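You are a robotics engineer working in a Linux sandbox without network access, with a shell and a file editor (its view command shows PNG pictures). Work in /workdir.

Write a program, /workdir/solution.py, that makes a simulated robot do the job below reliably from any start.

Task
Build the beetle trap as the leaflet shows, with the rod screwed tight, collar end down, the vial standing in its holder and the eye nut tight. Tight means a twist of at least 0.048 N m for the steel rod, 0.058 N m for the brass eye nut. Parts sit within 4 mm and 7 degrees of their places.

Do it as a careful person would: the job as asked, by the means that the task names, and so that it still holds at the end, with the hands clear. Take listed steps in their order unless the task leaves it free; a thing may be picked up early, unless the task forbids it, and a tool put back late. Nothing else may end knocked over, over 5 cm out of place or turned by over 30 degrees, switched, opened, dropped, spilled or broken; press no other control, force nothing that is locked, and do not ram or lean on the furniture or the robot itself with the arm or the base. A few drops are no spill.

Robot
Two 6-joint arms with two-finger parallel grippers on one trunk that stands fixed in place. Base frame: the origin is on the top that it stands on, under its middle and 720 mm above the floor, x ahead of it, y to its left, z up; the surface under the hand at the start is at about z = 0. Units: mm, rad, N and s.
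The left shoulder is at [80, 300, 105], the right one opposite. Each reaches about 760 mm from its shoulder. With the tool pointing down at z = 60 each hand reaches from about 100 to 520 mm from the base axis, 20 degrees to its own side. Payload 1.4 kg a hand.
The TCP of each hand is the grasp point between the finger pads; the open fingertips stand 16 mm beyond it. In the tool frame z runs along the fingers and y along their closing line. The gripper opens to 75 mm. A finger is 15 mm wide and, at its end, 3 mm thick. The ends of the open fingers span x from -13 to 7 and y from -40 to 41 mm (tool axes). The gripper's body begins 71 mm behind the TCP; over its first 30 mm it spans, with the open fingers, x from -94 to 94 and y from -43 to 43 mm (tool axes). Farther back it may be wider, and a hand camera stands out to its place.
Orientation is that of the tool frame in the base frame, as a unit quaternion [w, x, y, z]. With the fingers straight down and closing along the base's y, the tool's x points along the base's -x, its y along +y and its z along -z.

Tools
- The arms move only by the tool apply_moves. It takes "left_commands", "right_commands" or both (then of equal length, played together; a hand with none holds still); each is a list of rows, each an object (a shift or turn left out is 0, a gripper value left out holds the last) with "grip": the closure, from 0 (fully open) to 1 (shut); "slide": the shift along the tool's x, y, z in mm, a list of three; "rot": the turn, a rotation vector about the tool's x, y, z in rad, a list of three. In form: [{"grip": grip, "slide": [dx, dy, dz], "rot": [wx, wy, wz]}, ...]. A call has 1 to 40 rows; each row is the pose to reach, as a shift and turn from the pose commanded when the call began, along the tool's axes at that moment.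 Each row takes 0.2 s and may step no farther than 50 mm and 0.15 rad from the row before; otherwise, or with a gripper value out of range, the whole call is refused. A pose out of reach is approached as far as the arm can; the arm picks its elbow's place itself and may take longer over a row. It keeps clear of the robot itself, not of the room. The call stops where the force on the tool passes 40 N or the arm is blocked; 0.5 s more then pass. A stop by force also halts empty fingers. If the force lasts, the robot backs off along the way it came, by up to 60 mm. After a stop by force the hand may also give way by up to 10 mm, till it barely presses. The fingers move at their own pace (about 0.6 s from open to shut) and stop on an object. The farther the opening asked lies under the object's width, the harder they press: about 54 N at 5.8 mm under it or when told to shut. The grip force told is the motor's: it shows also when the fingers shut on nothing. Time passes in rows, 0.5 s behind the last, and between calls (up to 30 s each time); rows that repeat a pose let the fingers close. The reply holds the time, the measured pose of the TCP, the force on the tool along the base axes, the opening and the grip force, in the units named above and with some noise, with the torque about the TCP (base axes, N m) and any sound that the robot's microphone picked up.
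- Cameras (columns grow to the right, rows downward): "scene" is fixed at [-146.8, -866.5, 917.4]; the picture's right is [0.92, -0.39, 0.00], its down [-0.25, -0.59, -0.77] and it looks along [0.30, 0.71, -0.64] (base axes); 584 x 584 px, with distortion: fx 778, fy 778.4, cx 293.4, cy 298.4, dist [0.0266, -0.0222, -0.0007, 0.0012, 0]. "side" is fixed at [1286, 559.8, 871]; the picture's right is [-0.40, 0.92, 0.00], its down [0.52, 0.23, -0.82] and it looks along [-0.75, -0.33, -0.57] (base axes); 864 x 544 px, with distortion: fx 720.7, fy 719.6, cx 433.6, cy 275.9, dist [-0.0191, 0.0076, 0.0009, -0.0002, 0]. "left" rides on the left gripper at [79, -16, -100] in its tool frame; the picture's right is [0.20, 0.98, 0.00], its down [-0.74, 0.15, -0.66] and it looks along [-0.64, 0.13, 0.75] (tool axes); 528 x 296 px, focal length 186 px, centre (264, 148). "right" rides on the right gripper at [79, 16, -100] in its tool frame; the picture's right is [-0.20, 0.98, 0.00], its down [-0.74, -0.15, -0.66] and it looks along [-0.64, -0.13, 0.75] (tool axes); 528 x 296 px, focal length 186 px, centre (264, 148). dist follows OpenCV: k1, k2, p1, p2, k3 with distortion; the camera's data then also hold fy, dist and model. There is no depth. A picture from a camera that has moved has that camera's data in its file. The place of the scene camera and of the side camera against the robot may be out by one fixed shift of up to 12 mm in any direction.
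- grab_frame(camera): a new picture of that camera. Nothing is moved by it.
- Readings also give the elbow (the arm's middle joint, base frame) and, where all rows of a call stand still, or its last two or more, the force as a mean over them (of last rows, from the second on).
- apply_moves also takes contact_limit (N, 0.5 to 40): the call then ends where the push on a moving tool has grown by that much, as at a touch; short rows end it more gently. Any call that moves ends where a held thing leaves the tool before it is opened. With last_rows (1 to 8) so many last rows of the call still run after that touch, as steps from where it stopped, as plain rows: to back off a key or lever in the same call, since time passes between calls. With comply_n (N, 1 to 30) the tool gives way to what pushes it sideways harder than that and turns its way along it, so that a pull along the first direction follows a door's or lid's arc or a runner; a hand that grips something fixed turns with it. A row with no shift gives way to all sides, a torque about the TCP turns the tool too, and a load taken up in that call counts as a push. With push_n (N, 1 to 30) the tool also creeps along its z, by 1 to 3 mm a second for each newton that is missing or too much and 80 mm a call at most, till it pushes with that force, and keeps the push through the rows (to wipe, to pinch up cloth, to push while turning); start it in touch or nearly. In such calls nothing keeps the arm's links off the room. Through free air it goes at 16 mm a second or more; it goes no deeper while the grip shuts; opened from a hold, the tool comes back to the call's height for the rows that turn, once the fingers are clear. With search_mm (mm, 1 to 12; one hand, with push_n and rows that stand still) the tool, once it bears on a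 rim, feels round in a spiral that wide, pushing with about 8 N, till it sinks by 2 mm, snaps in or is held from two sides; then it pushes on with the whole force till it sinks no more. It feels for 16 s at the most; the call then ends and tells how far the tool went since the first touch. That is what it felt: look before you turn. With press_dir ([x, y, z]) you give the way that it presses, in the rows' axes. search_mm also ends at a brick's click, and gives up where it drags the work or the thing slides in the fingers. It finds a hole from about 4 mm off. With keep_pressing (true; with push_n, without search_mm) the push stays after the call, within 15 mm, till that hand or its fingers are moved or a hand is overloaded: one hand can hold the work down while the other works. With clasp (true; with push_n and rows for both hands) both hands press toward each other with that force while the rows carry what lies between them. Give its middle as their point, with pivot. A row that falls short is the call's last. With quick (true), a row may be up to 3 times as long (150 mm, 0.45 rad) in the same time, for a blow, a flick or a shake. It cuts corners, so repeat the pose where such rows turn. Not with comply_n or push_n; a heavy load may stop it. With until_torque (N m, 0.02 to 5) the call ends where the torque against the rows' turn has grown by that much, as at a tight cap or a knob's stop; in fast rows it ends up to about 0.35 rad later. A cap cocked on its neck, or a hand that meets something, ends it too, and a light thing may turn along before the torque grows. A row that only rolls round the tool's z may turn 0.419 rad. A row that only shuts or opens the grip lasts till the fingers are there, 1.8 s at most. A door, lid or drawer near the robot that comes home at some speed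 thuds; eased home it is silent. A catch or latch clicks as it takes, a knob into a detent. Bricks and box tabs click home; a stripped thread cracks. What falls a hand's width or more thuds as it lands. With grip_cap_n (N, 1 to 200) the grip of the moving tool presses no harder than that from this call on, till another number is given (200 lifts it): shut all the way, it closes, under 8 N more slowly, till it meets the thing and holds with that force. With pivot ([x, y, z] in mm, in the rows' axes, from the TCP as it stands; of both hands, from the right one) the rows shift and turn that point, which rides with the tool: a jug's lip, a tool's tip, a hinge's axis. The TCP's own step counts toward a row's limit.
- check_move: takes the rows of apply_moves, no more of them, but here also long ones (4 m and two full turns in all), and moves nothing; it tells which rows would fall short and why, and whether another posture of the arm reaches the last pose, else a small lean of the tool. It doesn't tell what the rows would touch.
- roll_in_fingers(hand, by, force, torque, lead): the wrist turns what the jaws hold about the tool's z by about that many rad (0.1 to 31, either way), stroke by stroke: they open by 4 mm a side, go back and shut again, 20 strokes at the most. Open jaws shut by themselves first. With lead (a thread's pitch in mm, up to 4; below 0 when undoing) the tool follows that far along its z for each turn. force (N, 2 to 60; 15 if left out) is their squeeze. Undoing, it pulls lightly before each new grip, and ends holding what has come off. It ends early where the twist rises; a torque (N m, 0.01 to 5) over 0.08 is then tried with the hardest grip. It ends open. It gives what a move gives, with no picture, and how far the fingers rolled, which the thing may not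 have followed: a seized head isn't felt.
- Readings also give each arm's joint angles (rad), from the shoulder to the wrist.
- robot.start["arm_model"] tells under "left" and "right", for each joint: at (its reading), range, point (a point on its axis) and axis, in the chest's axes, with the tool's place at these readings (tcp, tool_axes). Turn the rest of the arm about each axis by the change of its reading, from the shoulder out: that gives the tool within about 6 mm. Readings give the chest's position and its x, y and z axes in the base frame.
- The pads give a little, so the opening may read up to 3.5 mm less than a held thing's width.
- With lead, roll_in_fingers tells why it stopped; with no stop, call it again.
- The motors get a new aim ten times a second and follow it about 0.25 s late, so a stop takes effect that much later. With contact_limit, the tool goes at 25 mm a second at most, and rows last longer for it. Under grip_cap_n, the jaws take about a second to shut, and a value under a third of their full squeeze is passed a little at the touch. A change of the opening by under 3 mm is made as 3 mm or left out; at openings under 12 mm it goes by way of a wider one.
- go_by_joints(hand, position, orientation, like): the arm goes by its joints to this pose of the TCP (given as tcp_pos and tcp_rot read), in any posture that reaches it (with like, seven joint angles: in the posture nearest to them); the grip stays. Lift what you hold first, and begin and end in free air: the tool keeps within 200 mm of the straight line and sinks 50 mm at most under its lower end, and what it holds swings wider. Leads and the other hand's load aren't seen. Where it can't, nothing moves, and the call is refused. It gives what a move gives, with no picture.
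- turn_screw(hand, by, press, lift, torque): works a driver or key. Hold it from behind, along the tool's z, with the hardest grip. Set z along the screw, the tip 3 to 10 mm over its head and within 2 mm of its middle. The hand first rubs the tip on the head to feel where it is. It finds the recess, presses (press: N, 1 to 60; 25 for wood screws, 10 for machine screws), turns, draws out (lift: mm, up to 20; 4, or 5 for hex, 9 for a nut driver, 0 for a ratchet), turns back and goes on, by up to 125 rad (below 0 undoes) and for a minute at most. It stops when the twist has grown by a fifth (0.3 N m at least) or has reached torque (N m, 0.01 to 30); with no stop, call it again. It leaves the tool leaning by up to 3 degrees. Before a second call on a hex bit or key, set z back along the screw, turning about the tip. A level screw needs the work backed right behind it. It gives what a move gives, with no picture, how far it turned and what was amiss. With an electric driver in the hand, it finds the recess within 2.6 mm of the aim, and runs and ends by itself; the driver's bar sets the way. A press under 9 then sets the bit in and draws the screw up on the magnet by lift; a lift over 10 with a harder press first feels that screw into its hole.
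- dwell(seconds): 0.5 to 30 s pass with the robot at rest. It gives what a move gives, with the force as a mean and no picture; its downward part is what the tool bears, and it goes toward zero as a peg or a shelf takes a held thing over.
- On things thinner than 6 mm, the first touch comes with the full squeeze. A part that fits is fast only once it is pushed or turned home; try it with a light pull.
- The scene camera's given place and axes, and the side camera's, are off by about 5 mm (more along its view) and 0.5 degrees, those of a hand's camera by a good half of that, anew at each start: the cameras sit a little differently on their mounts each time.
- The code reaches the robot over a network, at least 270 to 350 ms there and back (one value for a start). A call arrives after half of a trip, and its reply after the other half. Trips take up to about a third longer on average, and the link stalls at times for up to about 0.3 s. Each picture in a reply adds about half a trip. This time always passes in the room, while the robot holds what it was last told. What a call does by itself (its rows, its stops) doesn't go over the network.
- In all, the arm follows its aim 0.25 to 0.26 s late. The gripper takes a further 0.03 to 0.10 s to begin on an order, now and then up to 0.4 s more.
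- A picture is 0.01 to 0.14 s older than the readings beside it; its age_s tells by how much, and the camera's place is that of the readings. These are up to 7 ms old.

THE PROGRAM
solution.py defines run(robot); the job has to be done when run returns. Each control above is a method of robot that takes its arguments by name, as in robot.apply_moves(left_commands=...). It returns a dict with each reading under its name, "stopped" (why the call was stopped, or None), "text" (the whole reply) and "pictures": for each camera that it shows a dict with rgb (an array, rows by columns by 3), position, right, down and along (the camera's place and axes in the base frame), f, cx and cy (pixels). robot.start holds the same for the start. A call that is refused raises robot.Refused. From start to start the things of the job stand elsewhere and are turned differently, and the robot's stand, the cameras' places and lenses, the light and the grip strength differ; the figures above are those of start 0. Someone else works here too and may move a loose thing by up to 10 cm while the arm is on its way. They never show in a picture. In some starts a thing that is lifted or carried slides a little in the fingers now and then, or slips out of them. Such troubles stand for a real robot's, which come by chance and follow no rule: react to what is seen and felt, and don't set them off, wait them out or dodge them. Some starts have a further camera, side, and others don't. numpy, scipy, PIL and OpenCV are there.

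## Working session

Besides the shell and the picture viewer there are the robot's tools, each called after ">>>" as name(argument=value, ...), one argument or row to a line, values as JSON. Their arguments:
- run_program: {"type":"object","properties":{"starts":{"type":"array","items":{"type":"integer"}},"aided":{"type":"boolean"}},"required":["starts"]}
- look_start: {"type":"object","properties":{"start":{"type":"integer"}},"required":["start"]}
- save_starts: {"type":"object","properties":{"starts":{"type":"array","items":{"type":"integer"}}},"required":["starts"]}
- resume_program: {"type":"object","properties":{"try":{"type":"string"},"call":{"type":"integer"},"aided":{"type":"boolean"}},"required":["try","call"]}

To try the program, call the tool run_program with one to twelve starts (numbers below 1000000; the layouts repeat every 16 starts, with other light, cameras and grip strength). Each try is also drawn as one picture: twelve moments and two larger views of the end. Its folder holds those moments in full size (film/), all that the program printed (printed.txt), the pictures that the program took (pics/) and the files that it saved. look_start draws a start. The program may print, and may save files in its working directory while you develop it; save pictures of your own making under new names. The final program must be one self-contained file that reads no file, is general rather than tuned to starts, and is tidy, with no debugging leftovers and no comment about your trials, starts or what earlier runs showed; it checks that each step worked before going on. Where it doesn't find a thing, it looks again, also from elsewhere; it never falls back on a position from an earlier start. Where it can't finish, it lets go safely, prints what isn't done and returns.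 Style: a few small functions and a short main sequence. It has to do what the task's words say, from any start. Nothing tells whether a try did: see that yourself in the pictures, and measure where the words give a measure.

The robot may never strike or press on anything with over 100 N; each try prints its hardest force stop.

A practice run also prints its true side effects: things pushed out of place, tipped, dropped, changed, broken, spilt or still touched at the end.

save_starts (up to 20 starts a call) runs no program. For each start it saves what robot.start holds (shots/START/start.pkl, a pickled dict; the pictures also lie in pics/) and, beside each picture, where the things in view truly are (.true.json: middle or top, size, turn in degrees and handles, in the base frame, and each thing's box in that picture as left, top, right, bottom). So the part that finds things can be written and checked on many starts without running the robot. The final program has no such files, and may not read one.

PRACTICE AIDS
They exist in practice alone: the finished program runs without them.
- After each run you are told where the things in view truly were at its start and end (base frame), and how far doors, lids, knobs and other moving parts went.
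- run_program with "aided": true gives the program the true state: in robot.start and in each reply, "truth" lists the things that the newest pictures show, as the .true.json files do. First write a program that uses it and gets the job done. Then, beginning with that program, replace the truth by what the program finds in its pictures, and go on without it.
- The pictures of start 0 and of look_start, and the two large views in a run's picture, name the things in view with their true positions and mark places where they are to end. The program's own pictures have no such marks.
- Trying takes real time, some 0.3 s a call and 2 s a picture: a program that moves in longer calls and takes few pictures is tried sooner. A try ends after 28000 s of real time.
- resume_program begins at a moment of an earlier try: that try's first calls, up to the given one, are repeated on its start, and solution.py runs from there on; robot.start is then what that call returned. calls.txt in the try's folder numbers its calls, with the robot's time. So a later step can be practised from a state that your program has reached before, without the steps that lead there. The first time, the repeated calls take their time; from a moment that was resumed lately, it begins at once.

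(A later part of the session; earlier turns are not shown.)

```bash
cd /workdir && cat src/00* src/10_geom.py src/20_arm.py
```

```text
"""Builds the beetle trap: rod, strainer, spacers and funnels, holder, vial, roof and eye nut.

The hand cameras first calibrate the arms and map the table. Every part is then found by fitting
its outline to the pictures. One hand carries a part while the other watches from the side.
Poses are 4 x 4 matrices in the base frame; lengths are in mm and angles in rad.
"""
import itertools
from functools import cached_property

import cv2
import numpy as np
from numpy.linalg import inv, norm
from scipy import ndimage, sparse
from scipy.spatial.distance import cdist
from scipy.spatial.transform import Rotation

# ---------------------------------------------------------------- geometry

X, Y, Z = np.eye(3)
ORIGIN = np.zeros(3)
FLAT = np.array([1.0, 1.0, 0.0])
DEG = np.pi / 180


class Trouble(Exception):
    """A step did not work."""


def unit(v):
    return v / (norm(v, axis=-1, keepdims=True) + 1e-12)


def turn(vector):
    return cv2.Rodrigues(np.asarray(vector, float))[0]


def turn_of(matrix):
    return Rotation.from_matrix(matrix[:3, :3]).as_rotvec()


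def frame(place=ORIGIN, axes=np.eye(3)):
    pose = np.eye(4)
    pose[:3, :3], pose[:3, 3] = axes[:3, :3], place
    return pose


def at(pose, points=ORIGIN):
    """Points given in a pose's frame, in the frame that the pose is given in."""
    return np.asarray(points, float) @ pose[:3, :3].T + pose[:3, 3]


def shifted(pose, shift):
    return frame(at(pose) + shift, pose)


def swung(pose, vector, pivot):
    """The pose turned about a point."""
    return frame(pivot, turn(vector)) @ shifted(pose, -pivot)


def gap(pose, target):
    """The shift and the turn that lead from a pose to a target."""
    return np.r_[at(target) - at(pose), turn_of(target[:3, :3] @ pose[:3, :3].T)]


def nudged(pose, change):
    return frame(at(pose) + change[:3], turn(change[3:]) @ pose[:3, :3])


def leverage(pivot, pose):
    """How a pose shifts and turns with a small shift and turn of a pivot that carries it."""
    matrix = np.eye(6)
    matrix[:3, 3:] = np.cross(np.eye(3), at(pose) - at(pivot)).T
    return matrix


def line(start, end, step=30.0, angle=0.12):
    change = gap(start, end)
    count = int(max(norm(change[:3]) / step, norm(change[3:]) / angle)) + 1
    return [nudged(start, change * (k + 1) / count) for k in range(count)]


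def bearing(vector):
    return np.arctan2(vector[1], vector[0])


def heading(angle):
    return np.array([np.cos(angle), np.sin(angle), 0.0])


def wrapped(angle):
    return (angle + np.pi) % (2 * np.pi) - np.pi


def lean(axis, onto=Z):
    """The shortest turn that takes one unit vector to another."""
    normal = np.cross(axis, onto)
    return unit(normal) * np.arctan2(norm(normal), axis @ onto)


def aim(yaw, pitch, roll=0.0):
    """Tool axes: straight down, rolled, then pitched forward in the direction yaw."""
    return turn(Z * yaw) @ turn(Y * (np.pi - pitch)) @ turn(Z * roll)


# ---------------------------------------------------------------- arms

JOINT_AXES = np.array([Z, Y, Y, Y, Z, X])
LINKS = np.array([[20.2, 0, 105.1], [0, 0, 264], [244.9, 0, 59.8], [73.8, 0, 0], [0, 0, 0],
                  [166.4, 0, -44.1]])
LOWEST = np.array([-2.55, -1.5, -1.1, -1.52, -1.51, -2.03])
HIGHEST = np.array([2.55, 2.03, 1.46, 1.52, 1.51, 2.03])
SAG = np.array([0, 0.45, 0, 0.85, 1.5, 0]) * DEG / 300
BACKLASH = np.array([0.11, 0, 0, 0, 0.05, 0.04]) * DEG
STIFFNESS = np.array([80, 80, 80, 10, 10, 10]) * 1000
FULL_OPENING = 75.0


def chain(base, joints):
    """The tool's pose, the joints' places and the Jacobian of an arm."""
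    place, axes, places, directions = base[:3, 3], base[:3, :3], [], []
    for axis, link, angle in zip(JOINT_AXES, LINKS, joints):
        places.append(place)
        directions.append(axes @ axis)
        axes = axes @ turn(axis * angle)
        place = place + axes @ link
    jacobian = np.hstack([np.cross(directions, place - places), directions]).T
    return frame(place, axes[:, ::-1] * [-1, 1, 1]), np.array(places), jacobian


def posture(base, pose):
    """The joint angles that put the tool at a pose. Too far a pose overstretches the elbow."""
    pose = inv(base) @ pose
    flange = pose[:3, 2::-1] * [1, 1, -1]
    wrist = at(pose) - flange @ LINKS[5]
    facing = turn(-bearing(wrist) * Z)
    flange = facing @ flange
    pitch = np.arctan2(-flange[2, 0], flange[0, 0])
    span = facing @ wrist - LINKS[0] - turn(pitch * Y) @ LINKS[3]
    span, upper, fore = (way[2] + 1j * way[0] for way in (span, LINKS[1], LINKS[2]))
    cosine = (abs(span) ** 2 - abs(upper) ** 2 - abs(fore) ** 2) / abs(2 * upper * fore)
    elbow = np.arccos(np.clip(cosine, -1, 1)) - np.angle(fore)
    shoulder = np.angle(span / (upper + fore * np.exp(1j * elbow)))
    return np.array([bearing(wrist), shoulder, elbow, pitch - shoulder - elbow,
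                     np.arcsin(flange[1, 0]), np.arctan2(-flange[1, 2], flange[1, 1])])


class Arm:
    """One arm. Its poses and joints are true ones; told, sent and motors are the robot's own."""

    def __init__(self, robot, name):
        self.robot, self.name = robot, name
        self.side = 1 if name == "left" else -1
        self.foot = np.array([60.0, 300.0 * self.side, 0.0])
        self.motors, self.slack, self.lead = np.zeros((3, 6))
        self.load = self.hold = self.other = self.table = None
        self.read(robot.start)
        self.home, self.sent, self.in_step = self.motors, self.told, False
        self.correct(np.zeros(6), np.zeros(6), np.zeros(6))

    def correct(self, offsets, mount_error, base_error):
        lens = [[0.2031 * self.side, 0.9792, 0], [-0.7386, 0.153 * self.side, -0.6565],
                [-0.6428, 0.1336 * self.side, 0.7543]]
        lens = Rotation.from_matrix(np.transpose(lens)).as_matrix()
        self.mount = nudged(frame([78.5, -16.5 * self.side, -100.1], lens), mount_error)
        self.offsets = offsets
        anchor = frame(at(chain(frame(self.foot), self.home)[0]), turn(-0.8 * DEG * Y))
        reach = at(chain(frame(), self.home + self.bend(self.home))[0])
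        self.base = nudged(anchor, base_error) @ frame(-reach)

    def bend(self, motors):
        """How far the joints stand from their motors, by offset and by the hand's weight."""
        pose, places, jacobian = chain(frame(), motors)
        levers = np.cross(jacobian[3:].T, at(pose, [-44, 0, -100]) - places)[:, 2]
        return self.offsets - SAG * levers

    def read(self, reply):
        self.reply = reply
        a = reply[self.name + "_joint angles"]
        motors = np.array([-self.side * a[0], a[1], a[3] - np.pi / 2, a[4],
                           self.side * (a[5] - np.pi / 2), -self.side * a[6]])
        pose, _, jacobian = chain(frame(self.foot), motors)
        self.told = frame(reply[self.name + "_tcp_pos"], pose)
        motors += np.linalg.pinv(jacobian[:3]) @ (at(self.told) - at(pose))
        self.slack = np.clip(self.slack + self.motors - motors, -BACKLASH, BACKLASH)
        self.motors = motors
        self.opening = reply[self.name + "_opening"]
        self.force = np.array(reply[self.name + "_contact_force"])

    @property
    def joints(self):
        return self.motors + self.bend(self.motors) + self.slack

    @property
    def pose(self):
        return chain(self.base, self.joints)[0]

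    @property
    def wanted(self):
        """The true joint angles that the last command stands for."""
        motors = posture(frame(self.foot), self.sent)
        return motors + self.bend(motors) - self.lead

    @property
    def goal(self):
        return chain(self.base, self.wanted)[0]

    def solve(self, pose, margin=0.0):
        """The true joint angles for a pose, or None where it is out of reach."""
        joints = posture(self.base, pose)
        return joints if self.leeway(joints) > margin else None

    def leeway(self, joints):
        return np.minimum(joints - self.offsets - LOWEST, HIGHEST + self.offsets - joints).min()

    def strain(self, point, force):
        """By how much the soft joints must be led for a point of the hand to exert a force."""
        pose, _, jacobian = chain(self.base, self.joints)
        return force @ (leverage(pose, frame(point)) @ jacobian)[:3] / STIFFNESS

    def heed(self, reply):
        """Takes in a reply. Tells whether the call ran to its end."""
        for arm in (self, self.other):
            arm.read(reply)
            if reply["stopped"] or any(arm.name + " hand out of reach" in key for key in reply):
                arm.sent, arm.in_step = arm.told, False
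        return self.sent is not self.told

    def rows(self, postures):
        """The robot's rows for a list of true joint angles, and the pose that they end at."""
        poses = [chain(frame(self.foot), q + self.lead - self.bend(q - self.offsets))[0]
                 for q in postures]
        steps = [inv(self.sent) @ pose for pose in poses]
        return [{"slide": at(s).tolist(), "rot": turn_of(s).tolist()} for s in steps], poses[-1]

    def allows(self, postures):
        reply = self.robot.check_move(**{self.name + "_commands": self.rows(postures)[0]})
        return "short" not in reply["text"]

    def play(self, postures, opening=None, **options):
        """Runs through a list of true joint angles, one a row. Tells whether it got to the end."""
        for first in range(0, len(postures), 40):
            rows, last = self.rows(postures[first:first + 40])
            if opening is not None:
                rows[0]["grip"] = float(np.clip(1 - opening / FULL_OPENING, 0, 1))
            reply = self.robot.apply_moves(**{self.name + "_commands": rows}, **options)
            self.sent = last
            if not self.heed(reply):
                return False
        return True

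    def follow(self, poses, **options):
        postures = [self.solve(pose, -0.012) for pose in poses]
        if any(joints is None for joints in postures):
            raise Trouble(f"the {self.name} arm can't reach {at(poses[-1]).round()}")
        return self.play(postures, **options)

    def move(self, pose, step=30.0, angle=0.12, **options):
        return self.follow(line(self.goal, pose, step, angle), **options)

    def settle(self, pose, point=ORIGIN, within=1.0, tries=6):
        """Leads the joints till a point of the hand has truly come to its place in a pose."""
        if not self.move(pose, 12, 0.06):
            raise Trouble(f"the {self.name} arm was stopped near {at(pose).round()}")
        for n in range(tries):
            if norm((at(self.pose, point) - at(pose, point)) * [1, 1, 0.5]) < within:
                break
            self.lead += np.clip(self.wanted - self.joints, -0.05, 0.05) * max(0.8 - 0.15 * n, 0.4)
            self.follow([pose])
        note('settled', n, at(self.pose, point) - at(pose, point), gap(self.pose, pose)[3:] / DEG, self.lead * 1000)  #D

    def grip(self, opening, force=200):
        row = {"grip": float(np.clip(1 - opening / FULL_OPENING, 0, 1))}
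        self.heed(self.robot.apply_moves(**{self.name + "_commands": [row]}, grip_cap_n=force))

    def glide(self, start, end, pace=1.0):
        """Postures on the straight way through joint space, a row apart."""
        count = 1
        while True:
            postures = np.linspace(start, end, count + 1)
            poses = [chain(self.base, q)[0] for q in postures]
            steps = np.array([gap(a, b) for a, b in zip(poses, poses[1:])])
            excess = max(norm(steps[:, :3], axis=1).max() / 44,
                         norm(steps[:, 3:], axis=1).max() / 0.138) / pace
            if excess <= 1:
                return [*postures[1:-1], end + (start - end) / count / 3, end]
            count = int(count * excess) + 1

    def get_in_step(self):
        """After a stop the robot's own command is unknown; an absolute move sets it anew."""
        if not self.in_step:
            x, y, z, w = Rotation.from_matrix(self.sent[:3, :3]).as_quat().tolist()
            try:
                self.heed(self.robot.go_by_joints(hand=self.name, orientation=[w, x, y, z],
                                                  position=at(self.sent).tolist()))
                self.in_step = True
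            except self.robot.Refused:
                pass

    def look(self):
        picture = self.robot.grab_frame(camera=self.name)["pictures"][self.name]
        return View(picture, self)cat: 'src/00*': No such file or directory
```

```bash
cd /workdir && cat src/30_view.py src/35_calib.py src/40_shape.py
```

```text
# ---------------------------------------------------------------- pictures

WIDTH, HEIGHT = 528, 296
TINTS = np.array([[1, 0, -1], [-1, 2, -1], [1 / 3, 1 / 3, 1 / 3]], "f4")
COLOURS = {  # the ranges of warmth, greenness and lightness
    "red": ([1.0, -2.0, 3.0], [2.6, -0.7, 5.2]), "green": ([-0.3, 0.6, 3.3], [0.6, 1.5, 5.3]),
    "yellow": ([1.1, 0.75, 3.6], [2.8, 1.9, 5.3]), "brass": ([1.0, 0.35, 3.2], [1.9, 0.75, 4.8]),
    "black": ([-0.2, -0.2, 2.4], [0.6, 0.1, 4.1]), "white": ([-0.2, -0.1, 5.15], [0.35, 0.1, 5.7]),
    "grey": ([0.15, -0.1, 4.4], [0.6, 0.1, 5.2]), "pale": ([0, -0.2, 3.2], [0.5, 0.1, 5.5])}


class View:
    """A picture of a hand camera, with the pose that it was taken from."""

    def __init__(self, picture, arm):
        self.rgb, self.arm, self.side = picture["rgb"], arm, arm.side
        self.focal = picture["f"]
        self.centre = np.array([picture["cx"], picture["cy"]]) - 0.5
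        self.joints, self.opening = arm.joints, arm.opening
        self.tool = arm.pose
        self.pose = self.tool @ arm.mount

    def shift(self, way):
        self.tool, self.pose = shifted(self.tool, way), shifted(self.pose, way)

    def pixels(self, points):
        local = (points - at(self.pose)) @ self.pose[:3, :3]
        return local[..., :2] / np.maximum(local[..., 2:], 1) * self.focal + self.centre

    def slopes(self, points):
        """How the pixels of points change with their places."""
        local = (points - at(self.pose)) @ self.pose[:3, :3]
        depth = np.maximum(local[:, 2, None, None], 1)
        axes = self.pose[:3, :3].T
        return (axes[:2] - local[:, :2, None] / depth * axes[2]) * self.focal / depth

    def rays(self, pixels):
        return unit((pixels - self.centre) / self.focal @ self.pose[:3, :2].T + self.pose[:3, 2])

    def on_level(self, pixels, height):
        rays = self.rays(pixels)
        return at(self.pose) + rays * (height - self.pose[2, 3]) / np.minimum(rays[..., 2:], -0.01)

    def sample(self, pixels):
        return cv2.remap(self.tones, pixels.astype("f4"), None, cv2.INTER_CUBIC,
                         borderMode=cv2.BORDER_REPLICATE)

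    def shows(self, pixels):
        return pick_pixels(self.clear, pixels)

    def likeness(self, colour, pixels):
        """How well pixels have a colour, from 0 to 1."""
        tints = pick_pixels(self.tints, pixels)
        excess = (tints - np.clip(tints, *np.float32(COLOURS[colour]))) / np.float32([0.15, 0.1, 0.2])
        return np.exp(-(excess ** 2).sum(-1))

    @cached_property
    def tints(self):
        return np.log(cv2.GaussianBlur(self.rgb.astype("f4"), (0, 0), 0.7) + 8) @ TINTS.T

    @cached_property
    def tones(self):
        return 16 * np.sqrt(self.rgb.astype("f4") + 10)

    @cached_property
    def grain(self):
        """The edges' directions, as complex numbers of twice their angle."""
        smooth = cv2.GaussianBlur(self.tones, (0, 0), 0.6)
        doubled = ((cv2.Sobel(smooth, -1, 1, 0) + 1j * cv2.Sobel(smooth, -1, 0, 1)) ** 2).sum(2)
        return (doubled / (abs(doubled) + 3100) * self.clear).astype("c8")

    @cached_property
    def clear(self):
        """Where the picture is not covered by the camera's own hand."""
        mask = np.pad(np.ones((HEIGHT - 6, WIDTH - 6), "u1"), 3)
        finger = np.array([[5, 0, 16.5], [5, 2, 16.5], [-6, 0, 15], [-6, 2, 15],
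                           [6.2, 0, -15], [6.2, 7, -15], [-30, 0, -15], [-30, 3, -15],
                           [7, 0, -48], [7, 21, -48], [-54, 0, -48], [-54, 3, -48],
                           [8, 0, -72], [8, 28, -72], [-70, 0, -72], [-70, 20, -72]])
        finger = finger + Y * self.opening / 2
        solids = [finger[k:k + 8] * [1, sign, 1] for k in (0, 4, 8) for sign in (1, -1)]
        solids.append(np.array(list(itertools.product((-94, 10), (-50, 50), (-62, -100)))))
        for solid in solids:
            corners = self.pixels(at(self.tool, solid)).round().astype("i4")
            cv2.fillConvexPoly(mask, cv2.convexHull(corners), 0)
        return cv2.erode(mask, np.ones((5, 5), "u1")) > 0

    def edges(self, points, tangents, blur):
        """For points of an outline: the way to the nearest edge, its weight and its slope."""
        pixels, slopes = self.pixels(points), self.slopes(points)
        along = unit(np.einsum("nij,nj->ni", slopes, tangents))[:, None]
        across = along[..., ::-1] * [-1, 1]
        ways = np.arange(-int(5 * blur + 4), int(5 * blur + 5)) / 2
        probes = pixels[:, None] + across * ways[:, None]
        tones = sum(self.sample(probes + k * along) for k in (-1, 0, 1)) / 3
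        rise = norm(tones[:, 2:] - tones[:, :-2], axis=2)
        ways, before, peak, after = ways[2:-2], rise[:, :-2], rise[:, 1:-1], rise[:, 2:]
        merit = ((peak >= before) * (peak > after) * peak ** 2 / (peak ** 2 + 15 ** 2)
                 * np.exp(-0.5 * (ways / blur) ** 2))
        best = np.arange(len(merit)), merit.argmax(1)
        fine = (before - after)[best] / np.minimum((before - 2 * peak + after)[best], -1e-6)
        return ways[best[1]] + np.clip(fine, -1, 1) / 4, merit[best], (across @ slopes)[:, 0]


def pick_pixels(image, pixels):
    index = pixels.round().astype(int)
    return image[index[..., 1].clip(0, HEIGHT - 1), index[..., 0].clip(0, WIDTH - 1)]
# ---------------------------------------------------------------- calibration


def landmarks(view):
    """SIFT marks of a picture, found in a projection that keeps small shapes: rays and looks."""
    size, scale = np.array([280, 185]), 520
    plane = (np.mgrid[:2 * size[0], :2 * size[1]].T - size) / scale
    pixels = (2 * plane / (1 - (plane ** 2).sum(2, keepdims=True)) * view.focal + view.centre)
    grey = cv2.createCLAHE(2.0, (6, 4)).apply(cv2.cvtColor(view.rgb, cv2.COLOR_RGB2GRAY))
    grey = cv2.remap(grey, pixels.astype("f4"), None, cv2.INTER_CUBIC,
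                     borderMode=cv2.BORDER_REPLICATE)
    mask = cv2.erode(view.shows(pixels).astype("u1"), np.ones((7, 7), "u1"))
    sift = cv2.SIFT_create(contrastThreshold=0.015, enable_precise_upscale=True)
    marks, looks = sift.detectAndCompute(grey, mask)
    small = np.array([mark.size < 10 for mark in marks])
    plane, looks = (np.array([mark.pt for mark in marks])[small] - size) / scale, looks[small]
    return unit(np.c_[2 * plane, 1 - (plane ** 2).sum(1)]), unit(np.sqrt(looks))


def pair_landmarks(views):
    """Marks seen twice: the two pictures, the two rays and the number of the first mark."""
    marks, pairs = [landmarks(view) for view in views], []
    for i, j in itertools.combinations(range(len(views)), 2):
        way = at(views[j].pose) - at(views[i].pose)
        if not 25 < norm(way) < 400 or views[i].pose[:, 2] @ views[j].pose[:, 2] < 0.1:
            continue
        unlike = 1 - marks[i][1] @ marks[j][1].T
        nearest, two = unlike.argmin(1), np.partition(unlike, 1, axis=1)
        a = np.flatnonzero((two[:, 0] < 0.64 * two[:, 1]) & (two[:, 0] == unlike.min(0)[nearest]))
        b = nearest[a]
        normals = [np.cross(unit(way), marks[k][0][n] @ views[k].pose[:3, :3].T)
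                   for k, n in ((i, a), (j, b))]
        fair = (norm(np.cross(*normals), axis=1) < 0.1 * norm(np.hstack(normals), axis=1))
        if fair.sum() >= 8:
            for m, n in zip(a[fair], b[fair]):
                pairs.append((i, j, marks[i][0][m], marks[j][0][n], m * len(views) + i))
                pairs.append((j, i, marks[j][0][n], marks[i][0][m], n * len(views) + j))
    first, second, rays, seen, numbers = map(np.array, zip(*pairs))
    return first, second, rays, seen, np.unique(numbers, return_inverse=True)[1]


def spread(blocks, columns, width):
    """A sparse matrix with each row's block of values at its block of columns."""
    size = blocks.shape[-1]
    index = np.broadcast_to(columns[:, None] * size + np.arange(size), blocks.shape)
    return sparse.csr_matrix((blocks.ravel(), index.ravel(), np.arange(0, blocks.size + 1, size)),
                             shape=(blocks.size // size, width * size))


def landmark_equations(views, pairs, nearness, blur):
    """Normal equations for the cameras' poses. Updates the marks' inverse distances in place."""
    first, second, rays, seen, mark = pairs
    poses = np.array([view.pose for view in views])
    rays = np.einsum("nij,nj->ni", poses[first, :3, :3], rays)
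    seen = np.einsum("nij,nj->ni", poses[second, :3, :3], seen)
    way = poses[first, :3, 3] - poses[second, :3, 3]
    across = unit(np.cross(seen, way))
    for _ in range(3):
        near = nearness[mark, None]
        sight = rays + near * way
        axes = np.stack([across, np.cross(across, seen)]) / norm(sight, axis=1)[:, None] / blur
        trust = 1 / np.sqrt(2 + 2 * ((axes * sight).sum(2) ** 2).sum(0))
        axes *= trust[:, None]
        errors = (axes * sight).sum(2).ravel()
        by_mark = spread((axes * way).sum(2)[..., None], mark, len(nearness))
        slack = sparse.diags(1 / ((by_mark.T @ by_mark).diagonal() + 1e4))
        change = slack @ (by_mark.T @ errors)
        nearness[:] = np.clip(nearness - change, -0.001, 0.015)
    by_pose = (spread(np.dstack([axes * near, np.cross(rays, axes)]), first, len(views))
               - spread(np.dstack([axes * near, np.cross(sight, axes)]), second, len(views)))
    mixed = by_pose.T @ by_mark
    sure = (np.bincount(mark, trust > 0.5)[mark] >= 2) & (near[:, 0] > 0.001)
    return ((by_pose.T @ by_pose - mixed @ slack @ mixed.T).toarray(),
            mixed @ change - by_pose.T @ errors,
            poses[first[sure], :3, 3] + rays[sure] / near[sure])


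def calibrate(arms, views):
    """Finds the joints' offsets, the cameras' mounts and the arms' bases. Returns room points."""
    pairs = pair_landmarks(views)
    nearness = np.full(pairs[-1].max() + 1, 0.002)
    doubt = np.r_[np.tile(np.repeat([0.012, 0.04, 2.5, 0.004, 2, 0.005], 3), 2),
                  np.full(6 * len(views), 0.0012)]
    state = np.zeros(len(doubt))
    for blur in (8, 6, 4, 3, 2, 2, 1.5, 1, 1, 0.7, 0.7, 0.5, 0.5, 0.5):
        matrix, vector = np.diag(doubt ** -2), -state / doubt ** 2
        slopes = np.zeros((len(views), 6, len(state)))
        for n, view in enumerate(views):
            arm, k = view.arm, 18 * arms.index(view.arm)
            home, _, home_jacobian = chain(arm.base, arm.home + arm.offsets)
            jacobian = leverage(view.tool, view.pose) @ chain(arm.base, view.joints + arm.offsets)[2]
            slopes[n, :, k:k + 6] = slopes[n, :, 36 + 6 * n:42 + 6 * n] = jacobian
            slopes[n, :3, k:k + 6] -= home_jacobian[:3]
            slopes[n, :, k + 6:k + 12] = np.kron(np.eye(2), view.tool[:3, :3])
            slopes[n, :, k + 12:k + 18] = leverage(home, view.pose)
        slopes = slopes.reshape(-1, len(state))
        square, pull, points = landmark_equations(views, pairs, nearness, blur / views[0].focal)
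        state = state + np.linalg.solve(matrix + slopes.T @ square @ slopes,
                                        vector + slopes.T @ pull)
        for arm, errors in zip(arms, state[:36].reshape(2, 3, 6)):
            arm.correct(*errors)
        for view, play in zip(views, state[36:].reshape(-1, 6)):
            view.tool = chain(view.arm.base, view.joints + view.arm.offsets + play)[0]
            view.pose = view.tool @ view.arm.mount
    calibrate.state=state  #D
    return points
# ---------------------------------------------------------------- shapes and their fit


def strokes(lines, step):
    """Points and tangents along straight lines."""
    for start, end in lines:
        points = np.linspace(start, end, int(norm(end - start) / step) + 3)[1:-1]
        yield points, 0 * points + end - start


def circle(radius, height, step):
    angles = np.linspace(0, 2 * np.pi, max(8, int(2 * np.pi * radius / step)), False)
    spokes = np.column_stack([np.cos(angles), np.sin(angles), 0 * angles])
    return radius * spokes + height * Z, spokes[:, [1, 0, 2]] * [-1, 1, 0]


class Lathe:
    """A solid of revolution, given by its profile of (radius, height)."""

    def __init__(self, profile, pose=frame()):
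        self.pose = pose
        self.sides = np.c_[profile, np.roll(profile, -1, 0)].astype(float)

    def entry(self, eye, ways):
        """At which share of each way from the eye the solid is first met."""
        r0, z0, r1, z1 = self.sides.T[..., None]
        share = (z0 - eye[2]) / ways[:, 2]
        radius = np.hypot(eye[0] + share * ways[:, 0], eye[1] + share * ways[:, 1])
        shares = [np.where((z0 == z1) & ((radius - r0) * (radius - r1) <= 0), share, 0)]
        taper = (r1 - r0) / (z1 - z0)
        m, n = r0 + taper * (eye[2] - z0), taper * ways[:, 2]
        a, b = (ways[:, :2] ** 2).sum(1) - n * n, ways[:, :2] @ eye[:2] - m * n
        root = np.sqrt(b * b - a * (eye[:2] @ eye[:2] - m * m))
        for share in ((-b - root) / a, (-b + root) / a):
            z = eye[2] + share * ways[:, 2]
            shares.append(np.where((z - z0) * (z - z1) <= 0, share, 0))
        shares = np.concatenate(shares)
        return np.where(shares > 0, shares, np.inf).min(0)

    def lines(self, eye, step):
        for r0, z0, r1, z1 in self.sides[self.sides[:, 0] > 0]:
            yield circle(r0, z0, step)
            if z1 > z0:
                cosine = (r0 + (r1 - r0) / (z1 - z0) * (eye[2] - z0)) / (norm(eye[:2]) + 1e-6)
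                spokes = [heading(bearing(eye) + sign * np.arccos(cosine))
                          for sign in (-1, 1) if abs(cosine) < 1]
                yield from strokes([(r0 * s + z0 * Z, r1 * s + z1 * Z) for s in spokes], step)


class Torus(Lathe):
    def __init__(self, radius, wire, pose):
        super().__init__(np.add(polygon(wire - 0.1, 6), (radius, 0)), pose)
        self.radius, self.wire = radius, wire

    def lines(self, eye, step):
        points, tangents = circle(self.radius, 0, step)
        sideways = self.wire * unit(np.cross(tangents, points - eye))
        return (points + sideways, tangents), (points - sideways, tangents)


class Prism:
    """An upright convex prism, given by its corners in counter-clockwise order."""

    def __init__(self, corners, low, high, pose=frame()):
        self.pose = pose
        foot, top = (np.c_[corners, np.full(len(corners), float(z))] for z in (low, high))
        self.normals = np.r_[np.cross(np.roll(foot, -1, 0) - foot, Z), [-Z, Z]]
        self.limits = np.r_[(self.normals[:-2] * foot).sum(1), -low, high]
        self.edges = [*zip(foot, top), *zip(foot, np.roll(foot, 1, 0)),
                      *zip(top, np.roll(top, 1, 0))]

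    def entry(self, eye, ways):
        speeds = ways @ self.normals.T
        shares = (self.limits - self.normals @ eye) / speeds
        first = np.where(speeds < 0, shares, 0).max(1)
        last = np.where(speeds > 0, shares, np.inf).min(1)
        return np.where((0 < first) & (first < last), first, np.inf)

    def lines(self, _, step):
        return strokes(self.edges, step)


class Shape:
    """A kind of thing, made of solids."""

    def __init__(self, name, colour, *solids):
        self.name, self.colour, self.solids = name, colour, solids
        self.skin = self.lines(X * 1000, 4)[0]
        self.height = self.skin[:, 2].max()
        self.middle = ((self.skin.max(0) + self.skin.min(0)) / 2).round(1)
        some = np.unique(self.skin // 9, axis=0, return_index=True)[1]
        self.balls = np.c_[self.skin[some], 0 * some]

    def lines(self, eye, step):
        """Points and tangents of all rims and of the silhouettes for an eye."""
        pieces = [(at(solid.pose, points), tangents @ solid.pose[:3, :3].T) for solid in self.solids
                  for points, tangents in solid.lines(at(inv(solid.pose), eye), step)]
        return [np.concatenate(column) for column in zip(*pieces)]

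    def entry(self, eye, points):
        with np.errstate(all="ignore"):
            return np.min([solid.entry(at(inv(solid.pose), eye), (points - eye) @ solid.pose[:3, :3])
                           for solid in self.solids], axis=0)

    def hides(self, eye, points):
        return (1 - self.entry(eye, points)) * norm(points - eye, axis=1) > 0.05


def sketch(shape, pose, view, others=(), spacing=2):
    """The outline that a picture should show, and the share of it that nothing hides."""
    eye = at(inv(pose), at(view.pose))
    points, tangents = shape.lines(eye, spacing * norm(eye - shape.middle) / view.focal)
    front = ~shape.hides(eye, points)
    points, tangents = at(pose, points[front]), tangents[front] @ pose[:3, :3].T
    seen = view.shows(view.pixels(points))
    for other, place in others:
        seen &= ~other.hides(at(inv(place), at(view.pose)), at(inv(place), points))
    return points[seen], tangents[seen], seen.mean()


def fit(shape, pose, views, doubt, blurs=(3, 2, 1.5, 1, 0.7, 0.7), others=(), belief=None):
    """Draws a pose onto the pictures' edges. Doubt is its freedom in shift and turn.

    Each camera may slip a little, too. Returns the pose and how well its outline meets the edges.
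    """
    centre = frame(shape.middle)
    belief = (pose if belief is None else belief) @ centre
    slips = np.zeros((len(views), 3))
    stiffness = np.r_[doubt, np.full(slips.size, 0.7)] ** -2
    for blur in blurs:
        matrix = np.diag(stiffness)
        vector = stiffness * np.r_[gap(pose @ centre, belief), -slips.ravel()]
        weights = [np.zeros(3)]
        for n, view in enumerate(views):
            points, tangents, _ = sketch(shape, pose, view, others)
            if len(points):
                way, weight, slope = view.edges(points + slips[n], tangents, blur)
                rows = np.c_[slope, np.cross(points - at(pose @ centre), slope),
                             np.kron(np.eye(len(views))[n], slope)]
                weighted = rows.T * weight / blur ** 2 / (1 + len(points) / 100)
                matrix += weighted @ rows
                vector += weighted @ way
                weights.append(weight)
        change = np.linalg.solve(matrix, vector)
        pose = nudged(pose @ centre, change[:6]) @ inv(centre)
        slips += change[6:].reshape(-1, 3)
    return pose, np.concatenate(weights).mean()


def sweep(shape, pose, views, shifts, others=()):
    """Tries a pose at many shifts. Returns the best and how well its outline meets the edges."""
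    total, count = np.zeros(len(shifts)), 10
    for view in views:
        points, tangents, _ = sketch(shape, pose, view, others, 3)
        some = slice(None, None, 1 + len(points) // 150)
        along = unit(np.einsum("nij,nj->ni", view.slopes(points[some]), tangents[some]))
        grain = pick_pixels(view.grain, view.pixels(points[some] + shifts[:, None]))
        total += (grain @ (along[:, 1] + 1j * along[:, 0]) ** 2).real
        count += len(along)
    return shifted(pose, shifts[total.argmax()]), total.max() / count


def lattice(*spans):
    """Shifts on a grid; each span is a direction, a reach to both sides and a step."""
    ways = np.meshgrid(*[np.arange(-(reach // step), reach // step + 1) * step
                         for _, reach, step in spans])
    return sum(way.reshape(-1, 1) * span[0] for way, span in zip(ways, spans))


def tube(outer, inner, low, high, pose=frame()):
    return Lathe([(outer, low), (outer, high), (inner, high), (inner, low)], pose)


def block(near, far, half, low, high, pose=frame()):
    return Prism([(near, -half), (far, -half), (far, half), (near, half)], low, high, pose)


def polygon(radius, count):
    return [radius * heading(2 * np.pi * k / count)[:2] for k in range(count)]


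BORE = 4.0
SOCKET = frame([27, 0, 3.5])
CUP = Shape("cup", "pale", Lathe([(50, 0), (50, 5), (50, 50), (47.6, 50), (47.6, 8),
                                   (9, 8), (9, 20), (4.1, 20), (4.1, 0)]))
ROD = Shape("rod", "pale", tube(3.5, 0, 0, 248), Prism(polygon(9.1, 6), 10, 16))
ROD_ENDS = Shape("rod's ends", "pale", tube(3.5, 0, 0, 22), tube(3.5, 0, 228, 248), ROD.solids[1])
ROD_TOP = Shape("rod's top", "pale",
                Lathe([(3.5, 195), (3.5, 228), (3.5, 247), (2.6, 248), (0, 248), (0, 195)]))
FINGER = Shape("finger", "black", Prism([(7, -72), (5, 16.5), (-6, 15), (-88, -50), (-88, -72)],
                                        -2, 2, frame(ORIGIN, turn(X * np.pi / 2))))
STRAINER = Shape("strainer", "green",
                 Lathe([(33.5, 0), (33.5, 2.8), (8.7, 3.7), (8.7, 15), (BORE, 15), (BORE, 0)]))
SPACER = Shape("spacer", "black", tube(10, BORE, 0, 16))
FUNNEL = Shape("funnel", "red", Lathe([(23, 0), (45, 32), (43, 32), (21, 0)]), tube(8, BORE, 0, 32))
HOLDER = Shape("holder", "yellow", tube(8, BORE, 0, 38),
               Lathe([(0, 0), (13, 0), (13, 15), (9.4, 15), (9.4, 3.5), (0, 3.5)], frame(27 * X)))
VIAL = Shape("vial", "white", Lathe([(0, 0), (8, 0), (8, 23), (7.4, 23), (7.4, 31), (0, 31)]))
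ROOF = Shape("roof", "white", Lathe([(62, 2.5), (11.7, 9), (11.7, 22), (BORE, 22), (BORE, 0)]))
NUT = Shape("eye nut", "brass", Torus(11.3, 2.2, frame(29.5 * Z, turn(X * np.pi / 2))),
            Lathe([(0, 10), (3.6, 10), (3.6, 0), (12, 0), (12, 14.5), (7.6, 18.7), (0, 18.7)]))
BOARD = Shape("board", "grey", block(-155, 155, 120, 0, 8), block(149, 155, 120, 8, 30))
LEAFLET = Shape("leaflet", "white", block(0, 3, 210, 0, 304, frame(ORIGIN, turn(Y * 30 * DEG))))
```

```bash
cd /workdir && cat src/50_room.py src/60_find.py src/70_hand.py
```

```text
# ---------------------------------------------------------------- keeping clear


def beads(*strings):
    """Rows of balls (x, y, z, radius); each string is its first ball, its last and their count."""
    return np.concatenate([a + np.outer(np.arange(count) / max(count - 1, 1), np.subtract(b, a))
                           for a, b, count in strings])


FINGER_BALLS = beads(([2, 1.5, 13, 3], [2, 2.5, -4, 4], 4), ([-4, 1.5, 12, 3], [-14, 2, 0, 4], 3),
                     ([0, 3, -12, 6], [-6, 10, -54, 14], 5), ([-19, 3, -8, 6], [-78, 8, -52, 12], 7),
                     ([-8, 15, -66, 15], [-50, 15, -66, 15], 3))
HAND_BALLS = beads(*[([-12, y, -84, 21], [-76, y, -84, 21], 4) for y in (-24, 0, 24)],
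                   ([-50, 0, -108, 38], [-44, 0, -166, 36], 3),
                   ([-10, 0, -124, 11], [62, 16, -112, 11], 6), ([85, 17, -107, 19], [0] * 4, 1))
TRUNK_BALLS = beads(([0, 0, 0, 55], [0, 0, 40, 55], 3), ([0, 0, 80, 25], [0, 0, 600, 25], 20),
                    *[([60, y, 0, 60], [60, y, 130, 60], 5) for y in (300, -300)],
                    *[([x, y - 92, z, 20], [x, y + 92, z, 20], 9)
                      for x in (25, 55, 85) for y in (300, -300) for z in (5, 25)])
SWEEP = np.array([400, 400, 350, 250, 170, 110])
RAISED = np.array([-0.35, -0.1, 1.2, 0, 0])
DICE = np.random.default_rng(0)


def carried(pose, balls):
    return np.c_[at(pose, balls[:, :3]), balls[:, 3]]


def hand_balls(side, opening):
    finger = FINGER_BALLS + [0, opening / 2, 0, 0]
    return np.r_[finger, finger * [1, -1, 1, 1], HAND_BALLS * [1, -side, 1, 1]]


def arm_balls(arm, joints, opening):
    pose, places, jacobian = chain(arm.base, joints)
    shoulder, elbow, wrist, hand = places[1:5]
    forearm = turn(jacobian[3:, 3] * 0.24) @ (wrist - elbow)
    links = [(hand + 68 * jacobian[3:, 4], hand, 40, 2), (wrist, wrist - forearm, 42, 8),
             (elbow, shoulder, 46, 8)]
    load = carried(pose @ arm.hold, arm.load.shape.balls) if arm.load else np.zeros((0, 4))
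    return np.r_[load, carried(pose, hand_balls(arm.side, opening)),
                 beads(*[([*a, radius], [*b, radius], count) for a, b, radius, count in links])]


def apart(balls, others):
    """For each ball, the gap to the nearest of the others."""
    return (cdist(balls[:, :3], others[:, :3]) - others[:, 3]).min(1) - balls[:, 3]


def short(value, need):
    """By how much values fall short of what is needed, summed."""
    return np.maximum(need - np.asarray(value), 0).sum()


def cheapest(costs, values, spread, trials=700):
    """Random search. Costs yields its terms one by one, so that bad trials end early."""
    least, start = np.inf, np.array(values, float)
    for scale in np.geomspace(2, 0.03, trials):
        change = DICE.normal(size=len(start)) * spread
        trial = start + change if scale > 0.6 else values + change * scale
        for total in itertools.accumulate(costs(*trial)):
            if total >= least:
                break
        else:
            least, values = total, trial
    return values, least


class Part:
    def __init__(self, shape, pose):
        self.shape, self.pose = shape, pose

    @property
    def balls(self):
        return carried(self.pose, self.shape.balls)

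    @property
    def middle(self):
        return at(self.pose, self.shape.middle)


class Room:
    """What one arm has to keep clear of, as things stand."""

    def __init__(self, arm, ignored=(), opening=None):
        self.arm, self.table, other = arm, arm.table, arm.other
        self.opening = arm.opening if opening is None else opening
        parts = [part.balls for part in self.table.parts
                 if part not in (arm.load, other.load, *ignored)]
        self.partner = arm_balls(other, other.joints, other.opening)
        self.balls = np.concatenate([self.table.fixtures, self.partner, *parts])

    def gaps(self, balls):
        low, high = balls[:, :3].min(0) - 130, balls[:, :3].max(0) + 130
        near = ((self.balls[:, :3] > low) & (self.balls[:, :3] < high)).all(1)
        near[0] = True
        return np.minimum(apart(balls, self.balls[near]),
                          balls[:, 2] - balls[:, 3] - self.table.ground(balls))

    def clearance(self, joints):
        balls = arm_balls(self.arm, joints, self.opening)
        return min(self.gaps(balls[:-5]).min(), apart(balls[:-18], balls[-8:]).min() + 15)

    def passable(self, start, end, margin):
        ends = [self.clearance(joints) - 1.5 for joints in (start, end)]
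        length = norm((end - start) * SWEEP)
        shares = DICE.permutation(np.linspace(0, 1, int(length / 14) + 3)[1:-1])
        return all(self.clearance(start + share * (end - start)) > min(
            margin, ends[0] + share * length / 8, ends[1] + (1 - share) * length / 8)
            for share in shares)

    def route(self, start, end, margin):
        """The corners of a free way through joint space, or None."""
        anchors = np.array([start, end, [start[0], *RAISED], [end[0], *RAISED]])
        trials = np.r_[anchors[2:], anchors[DICE.integers(0, 4, 160)]
                       + DICE.normal(size=(160, 6)) * DICE.uniform(10, 90, (160, 1)) / SWEEP]
        nodes = np.array([start, end] + [joints for joints in trials if self.arm.leeway(joints) > 0
                                         and self.clearance(joints) > margin + 5])
        lengths = cdist(nodes * SWEEP, nodes * SWEEP) + 40
        for _ in range(300):
            before = sparse.csgraph.dijkstra(lengths, indices=1, return_predecessors=True)[1]
            if before[0] < 0:
                break
            path = [0]
            while path[-1] != 1:
                path.append(before[path[-1]])
            for a, b in zip(path, path[1:]):
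                if not self.passable(nodes[a], nodes[b], margin):
                    lengths[a, b] = lengths[b, a] = 0
                    break
            else:
                return nodes[path]
        return None


def travel(arm, pose, ignored=(), pace=1.0):
    """Takes a hand to a pose through free air."""
    room, end = Room(arm, ignored), arm.solve(pose)
    if end is None:
        raise Trouble(f"the {arm.name} arm can't reach {at(pose).round()}")
    for margin in (24, 16, 10, 10):
        arm.get_in_step()
        corners = [arm.wanted, end]
        if not room.passable(*corners, margin):
            corners = room.route(*corners, margin)
            note('route', margin, None if corners is None else len(corners))  #D
        if corners is not None and arm.play(
                [joints for leg in zip(corners, corners[1:]) for joints in arm.glide(*leg, pace)]):
            return
    raise Trouble(f"the {arm.name} arm finds no way to {at(pose).round()}")


def vantage(arm, target, side, rise, distance, size, opening=None):
    """A pose whose camera sees a ball round the target, from about that side, rise and distance."""
    room, ahead = Room(arm, opening=opening), bearing(target - arm.foot)
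    own = hand_balls(arm.side, room.opening)[:-1]

    def pose_of(a, b, far, *angles):
        axes = aim(*angles)
        eye = target + far * (np.sin(b) * Z - np.cos(b) * heading(ahead + a))
        return frame(eye - axes @ at(arm.mount), axes)

    def costs(a, b, far, *angles):
        yield ((a - side) / 0.25) ** 2 + ((b - rise) / 0.15) ** 2 + (far / distance - 1) ** 2 * 10
        pose = pose_of(a, b, far, *angles)
        x, y, z = at(inv(pose @ arm.mount), target)
        yield short([0.8 * z - 0.6 * abs(x), 0.6 * z - 0.8 * abs(y)], size + 5) + abs(x) / 200
        joints = posture(arm.base, pose)
        yield 300 * short(arm.leeway(joints), 0.05) + norm(joints - arm.wanted) / 3
        sight = beads(([*at(arm.mount), 0], [*at(inv(pose), target), size], 9))[2:]
        yield short(apart(sight, own).min(), 0) / 2
        yield short(apart(carried(pose, sight[:-2] * [1, 1, 1, 0.3]), room.partner).min(), 0) / 2
        yield 2 * short(room.clearance(joints), 22)

    values, cost = cheapest(costs, [side, rise, distance, ahead + side, np.pi / 2 - 0.7 - rise, 0],
                            [0.2, 0.12, distance / 5, 0.5, 0.4, 0.6], 1500)
    note('vantage', round(cost, 1), values / [DEG, DEG, 1, DEG, DEG, DEG], room.clearance(posture(arm.base, pose_of(*values))))  #D
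    return pose_of(*values) if cost < 15 else None
# ---------------------------------------------------------------- finding things

CELL = 3
CELLS = np.pad(np.dstack(np.mgrid[0:690:CELL, -750:750:CELL]), [(0, 0), (0, 0), (0, 1)]) * 1.0
PATCHES = {  # the radius of the patch of a thing's colour, and the heights that it may be at
    BOARD: (110, 8), CUP: (45, 40), FUNNEL: (40, 32), STRAINER: (32, 4), HOLDER: (18, 11),
    SPACER: (9, 11), VIAL: (7, 9, 28), ROOF: (56, 6), NUT: (13, 12)}
LYING = {SPACER: [(90, 0)], VIAL: [(90, 0)], NUT: [(107, 0), (92, 60), (92, 120)]}


class Table:
    """What is known of the things on the table."""

    def __init__(self):
        self.boards, self.parts, self.fixtures = [], [], TRUNK_BALLS

    def ground(self, points):
        """The height of the table or board under points."""
        height = np.zeros(points.shape[:-1])
        for board in self.boards:
            height[(abs(at(inv(board), points[..., :3])[..., :2]) < [156, 121]).all(-1)] = 8
        return height

    def rested(self, shape, pose):
        skin = at(pose, shape.skin)
        return shifted(pose, (self.ground(skin) - skin[:, 2]).max() * Z)

    def sights(self, but=None):
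        return [(part.shape, part.pose) for part in self.parts if part is not but]


def patches(table, shape, views):
    """The places where the pictures agree on a patch of a thing's colour, the clearest first."""
    radius, *heights = PATCHES[shape]
    ground, contrasts = table.ground(CELLS)[..., None], []
    for height in heights:
        points = CELLS + (ground + height) * Z
        votes, voters = np.zeros((2, *CELLS.shape[:2]))
        for view in views:
            pixels = view.pixels(points)
            weight = view.shows(pixels) * (1.2 - norm(points - at(view.pose), axis=2) / 500)
            seen = weight > 0
            votes[seen] += weight[seen] ** 2 * view.likeness(shape.colour, pixels[seen])
            voters[seen] += weight[seen] ** 2
        near, wide = (cv2.GaussianBlur(votes / (voters + 0.1), (0, 0), k * radius / CELL)
                      for k in (0.5, 1.3))
        contrasts.append(near - wide)
    contrast = np.max(contrasts, 0)
    peaks = (contrast == ndimage.maximum_filter(contrast, 2 * radius // CELL + 1)) & (contrast > 0.08)
    return sorted(zip(contrast[peaks], CELLS[peaks]), key=lambda patch: -patch[0])


def attitudes(table, shape, place):
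    """The ways in which a thing may rest at a place."""
    round_it = circle(shape.skin[:, 0].max(), 0, 3)[0]
    uphill = (table.ground(place + round_it) - 4) @ round_it
    tilts = [unit(np.cross(uphill, Z)) * k * DEG for k in (0, 8, 16)[:3 if norm(uphill) > 1 else 1]]
    spins = range(0, 360, 30 if shape in (HOLDER, NUT) else 360)
    return ([turn(tilt) @ turn(Z * spin * DEG) for tilt in tilts for spin in spins]
            + [turn(Z * yaw * DEG) @ turn(X * tilt * DEG) @ turn(Z * spin * DEG)
               for tilt, spin in LYING.get(shape, ()) for yaw in range(0, 360, 24)])


def views_of(point, views, count):
    """The pictures that show a point best."""
    def size(view):
        shown = view.shows(view.pixels(point + lattice((X, 12, 12), (Y, 12, 12)))).mean()
        return shown ** 2 / norm(point - at(view.pose))
    return [view for view in sorted(views, key=size)[-count:] if size(view) > 0.001]


def best(pairs):
    return max(pairs, key=lambda pair: pair[1])


def examine(table, shape, place, views):
    """The pose of a thing near a place that suits the pictures best, and how well it does."""
    views = views_of(place + shape.middle[2] * Z, views, 4)
    reach = min(PATCHES[shape][0] + 9, 30)
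    shifts, trials = lattice((X, reach, 1.5), (Y, reach, 1.5)), []
    for axes in attitudes(table, shape, place):
        pose = table.rested(shape, frame(place - axes @ shape.middle, axes))
        trials.append(sweep(shape, pose, views, shifts))
    shifts = lattice((X, 6, 1.2), (Y, 6, 1.2), (Z, 8, 1.6))
    poses = [sweep(shape, pose, views, shifts)[0]
             for pose, _ in sorted(trials, key=lambda trial: -trial[1])[:4]]
    return best(fit(shape, pose, views, [3, 3, 2, 0.1, 0.1, 0.2]) for pose in poses)


def find(table, shape, views, count=1):
    """The likeliest poses of things of a kind that aren't known yet."""
    found = []
    for contrast, place in patches(table, shape, views):
        taken = [table.fixtures] + [[[*part.middle, PATCHES.get(part.shape, [0])[0]]]
                                    for part in table.parts]
        if apart(np.array([[*place[:2], 15, 0]]), np.concatenate(taken))[0] > 2:
            pose, score = examine(table, shape, place, views)
            note('  cand', shape.name, place[:2], round(contrast, 2), round(score, 2))  #D
            found.append((pose, score + contrast))
        if len(found) > count + 3 or sum(score > 0.95 for _, score in found) == count:
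            break
    return sorted(found, key=lambda pair: -pair[1])[:count]


def trace(shape, pose, views, reach):
    """Fits a wide thing that stands level near a pose."""
    views = sorted(views, key=lambda view: norm(at(view.pose) - at(pose, shape.middle)))[:12]
    pose = sweep(shape, pose, views, lattice((X, reach, 3), (Y, reach, 3)))[0]
    return fit(shape, pose, views, [3, 3, 0.3, 0.002, 0.002, 0.03])


def map_furniture(table, views):
    """Enters the two boards and the leaflet that stands between their far ends."""
    for _, place in patches(table, BOARD, views):
        if len(table.boards) < 2 and not table.ground(place):
            board, score = trace(BOARD, frame(place), views, 120)
            note('board', at(board), turn_of(board) / DEG, score)  #D
            if score > 0.45:
                table.boards.append(board)
    if len(table.boards) < 2:
        raise Trouble("the boards are not to be seen")
    between = np.mean([at(board, 155 * X) for board in table.boards], 0)
    leaflet = trace(LEAFLET, frame(between), views, 60)[0] @ LEAFLET.solids[0].pose
    note('leaflet', at(leaflet))  #D
    sheet = beads(*[([12, -202, z, 14], [12, 202, z, 14], 20) for z in range(10, 300, 22)])
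    rails = [carried(board, beads(([152, -118, 25, 6], [152, 118, 25, 6], 30)))
             for board in table.boards]
    table.fixtures = np.concatenate([table.fixtures, carried(leaflet, sheet), *rails])


def find_rod(views, near, reach):
    """The lying rod: first its line, then where its ends are and which has the collar."""
    views, trials = views_of(near, views, 8), []
    for yaw in range(-12, 13, 2):
        pose = frame(near * FLAT + 15 * Z, aim(yaw * DEG, 90 * DEG)) @ frame(-ROD.middle)
        trials.append(sweep(ROD, pose, views, lattice((X, reach, 50), (Y, reach, 1.2), (Z, 9, 3))))
    pose, score = fit(ROD, best(trials)[0], views, [0.1, 2, 2, 0.01, 0.03, 0.03])
    shifts = lattice((pose[:3, 2], 120, 1))
    pose = best(sweep(ROD_ENDS, swung(pose, Z * flip, at(pose, ROD.middle))
                      @ frame(ORIGIN, turn(Z * spin * DEG)), views, shifts)
                for flip in (0, np.pi) for spin in (0, 15, 30, 45))[0]
    pose, ends = fit(ROD_ENDS, pose, views, [2, 1, 1, 0.2, 0.005, 0.005])
    return pose, (score + ends) / 2
# ---------------------------------------------------------------- handling

PINCH = np.array([-1.0, 0, 8])
GRIPS = {STRAINER: (14.5, 17), SPACER: (13.5, 20), FUNNEL: (26, 16), HOLDER: (31, 16),
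         VIAL: (28, 16), ROOF: (20.5, 23.4)}


def pinching(point, axes):
    return frame(point - axes[:3, :3] @ PINCH, axes)


def fingers(arm):
    return [(FINGER, arm.pose @ frame(sign * Y * (arm.opening / 2 + 2.5))) for sign in (1, -1)]


def plan_grasp(arm, part, seat):
    height, width = GRIPS[part.shape]
    room = Room(arm, [part], width + 16)

    def pose_of(yaw, pitch):
        return pinching(at(part.pose, height * Z), turn(-lean(part.pose[:3, 2])) @ aim(yaw, pitch))

    def costs(yaw, pitch):
        yield abs(pitch - 40 * DEG) * 5
        above = pinching(seat + (height + 20) * Z, aim(bearing(seat - arm.foot), pitch))
        grasp = pose_of(yaw, pitch)
        for pose in (above, shifted(grasp, 45 * Z), grasp):
            joints = posture(arm.base, pose)
            yield 300 * short(arm.leeway(joints), 0.04) + abs(joints[4:]).sum() / 4
        balls = arm_balls(arm, joints, room.opening)[:-5]
        yield short((room.gaps(balls) - np.minimum(balls[:, 3] - 1, 12)).min(), 0)

    values, cost = cheapest(costs, [bearing(part.middle - arm.foot), 0.6], [0.8, 0.15], 400)
    note('grasp', part.shape.name, arm.name, values / DEG, cost)  #D
    return pose_of(*values), cost


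def spot(view, shape, pose, others, slant=0.004, reach=6):
    """Where one picture shows a thing that is known to within some millimetres."""
    sight = unit(at(pose, shape.middle) - at(view.pose))
    across = unit(np.cross(sight, Z))
    shifts = lattice((across, reach, 0.5), (np.cross(across, sight), reach * 0.7, 0.5))
    pose = sweep(shape, pose, [view], shifts, others)[0]
    return fit(shape, pose, [view], [1, 1, 1, slant, slant, 0.05], (2, 1.5, 1, 0.7, 0.7), others)
```

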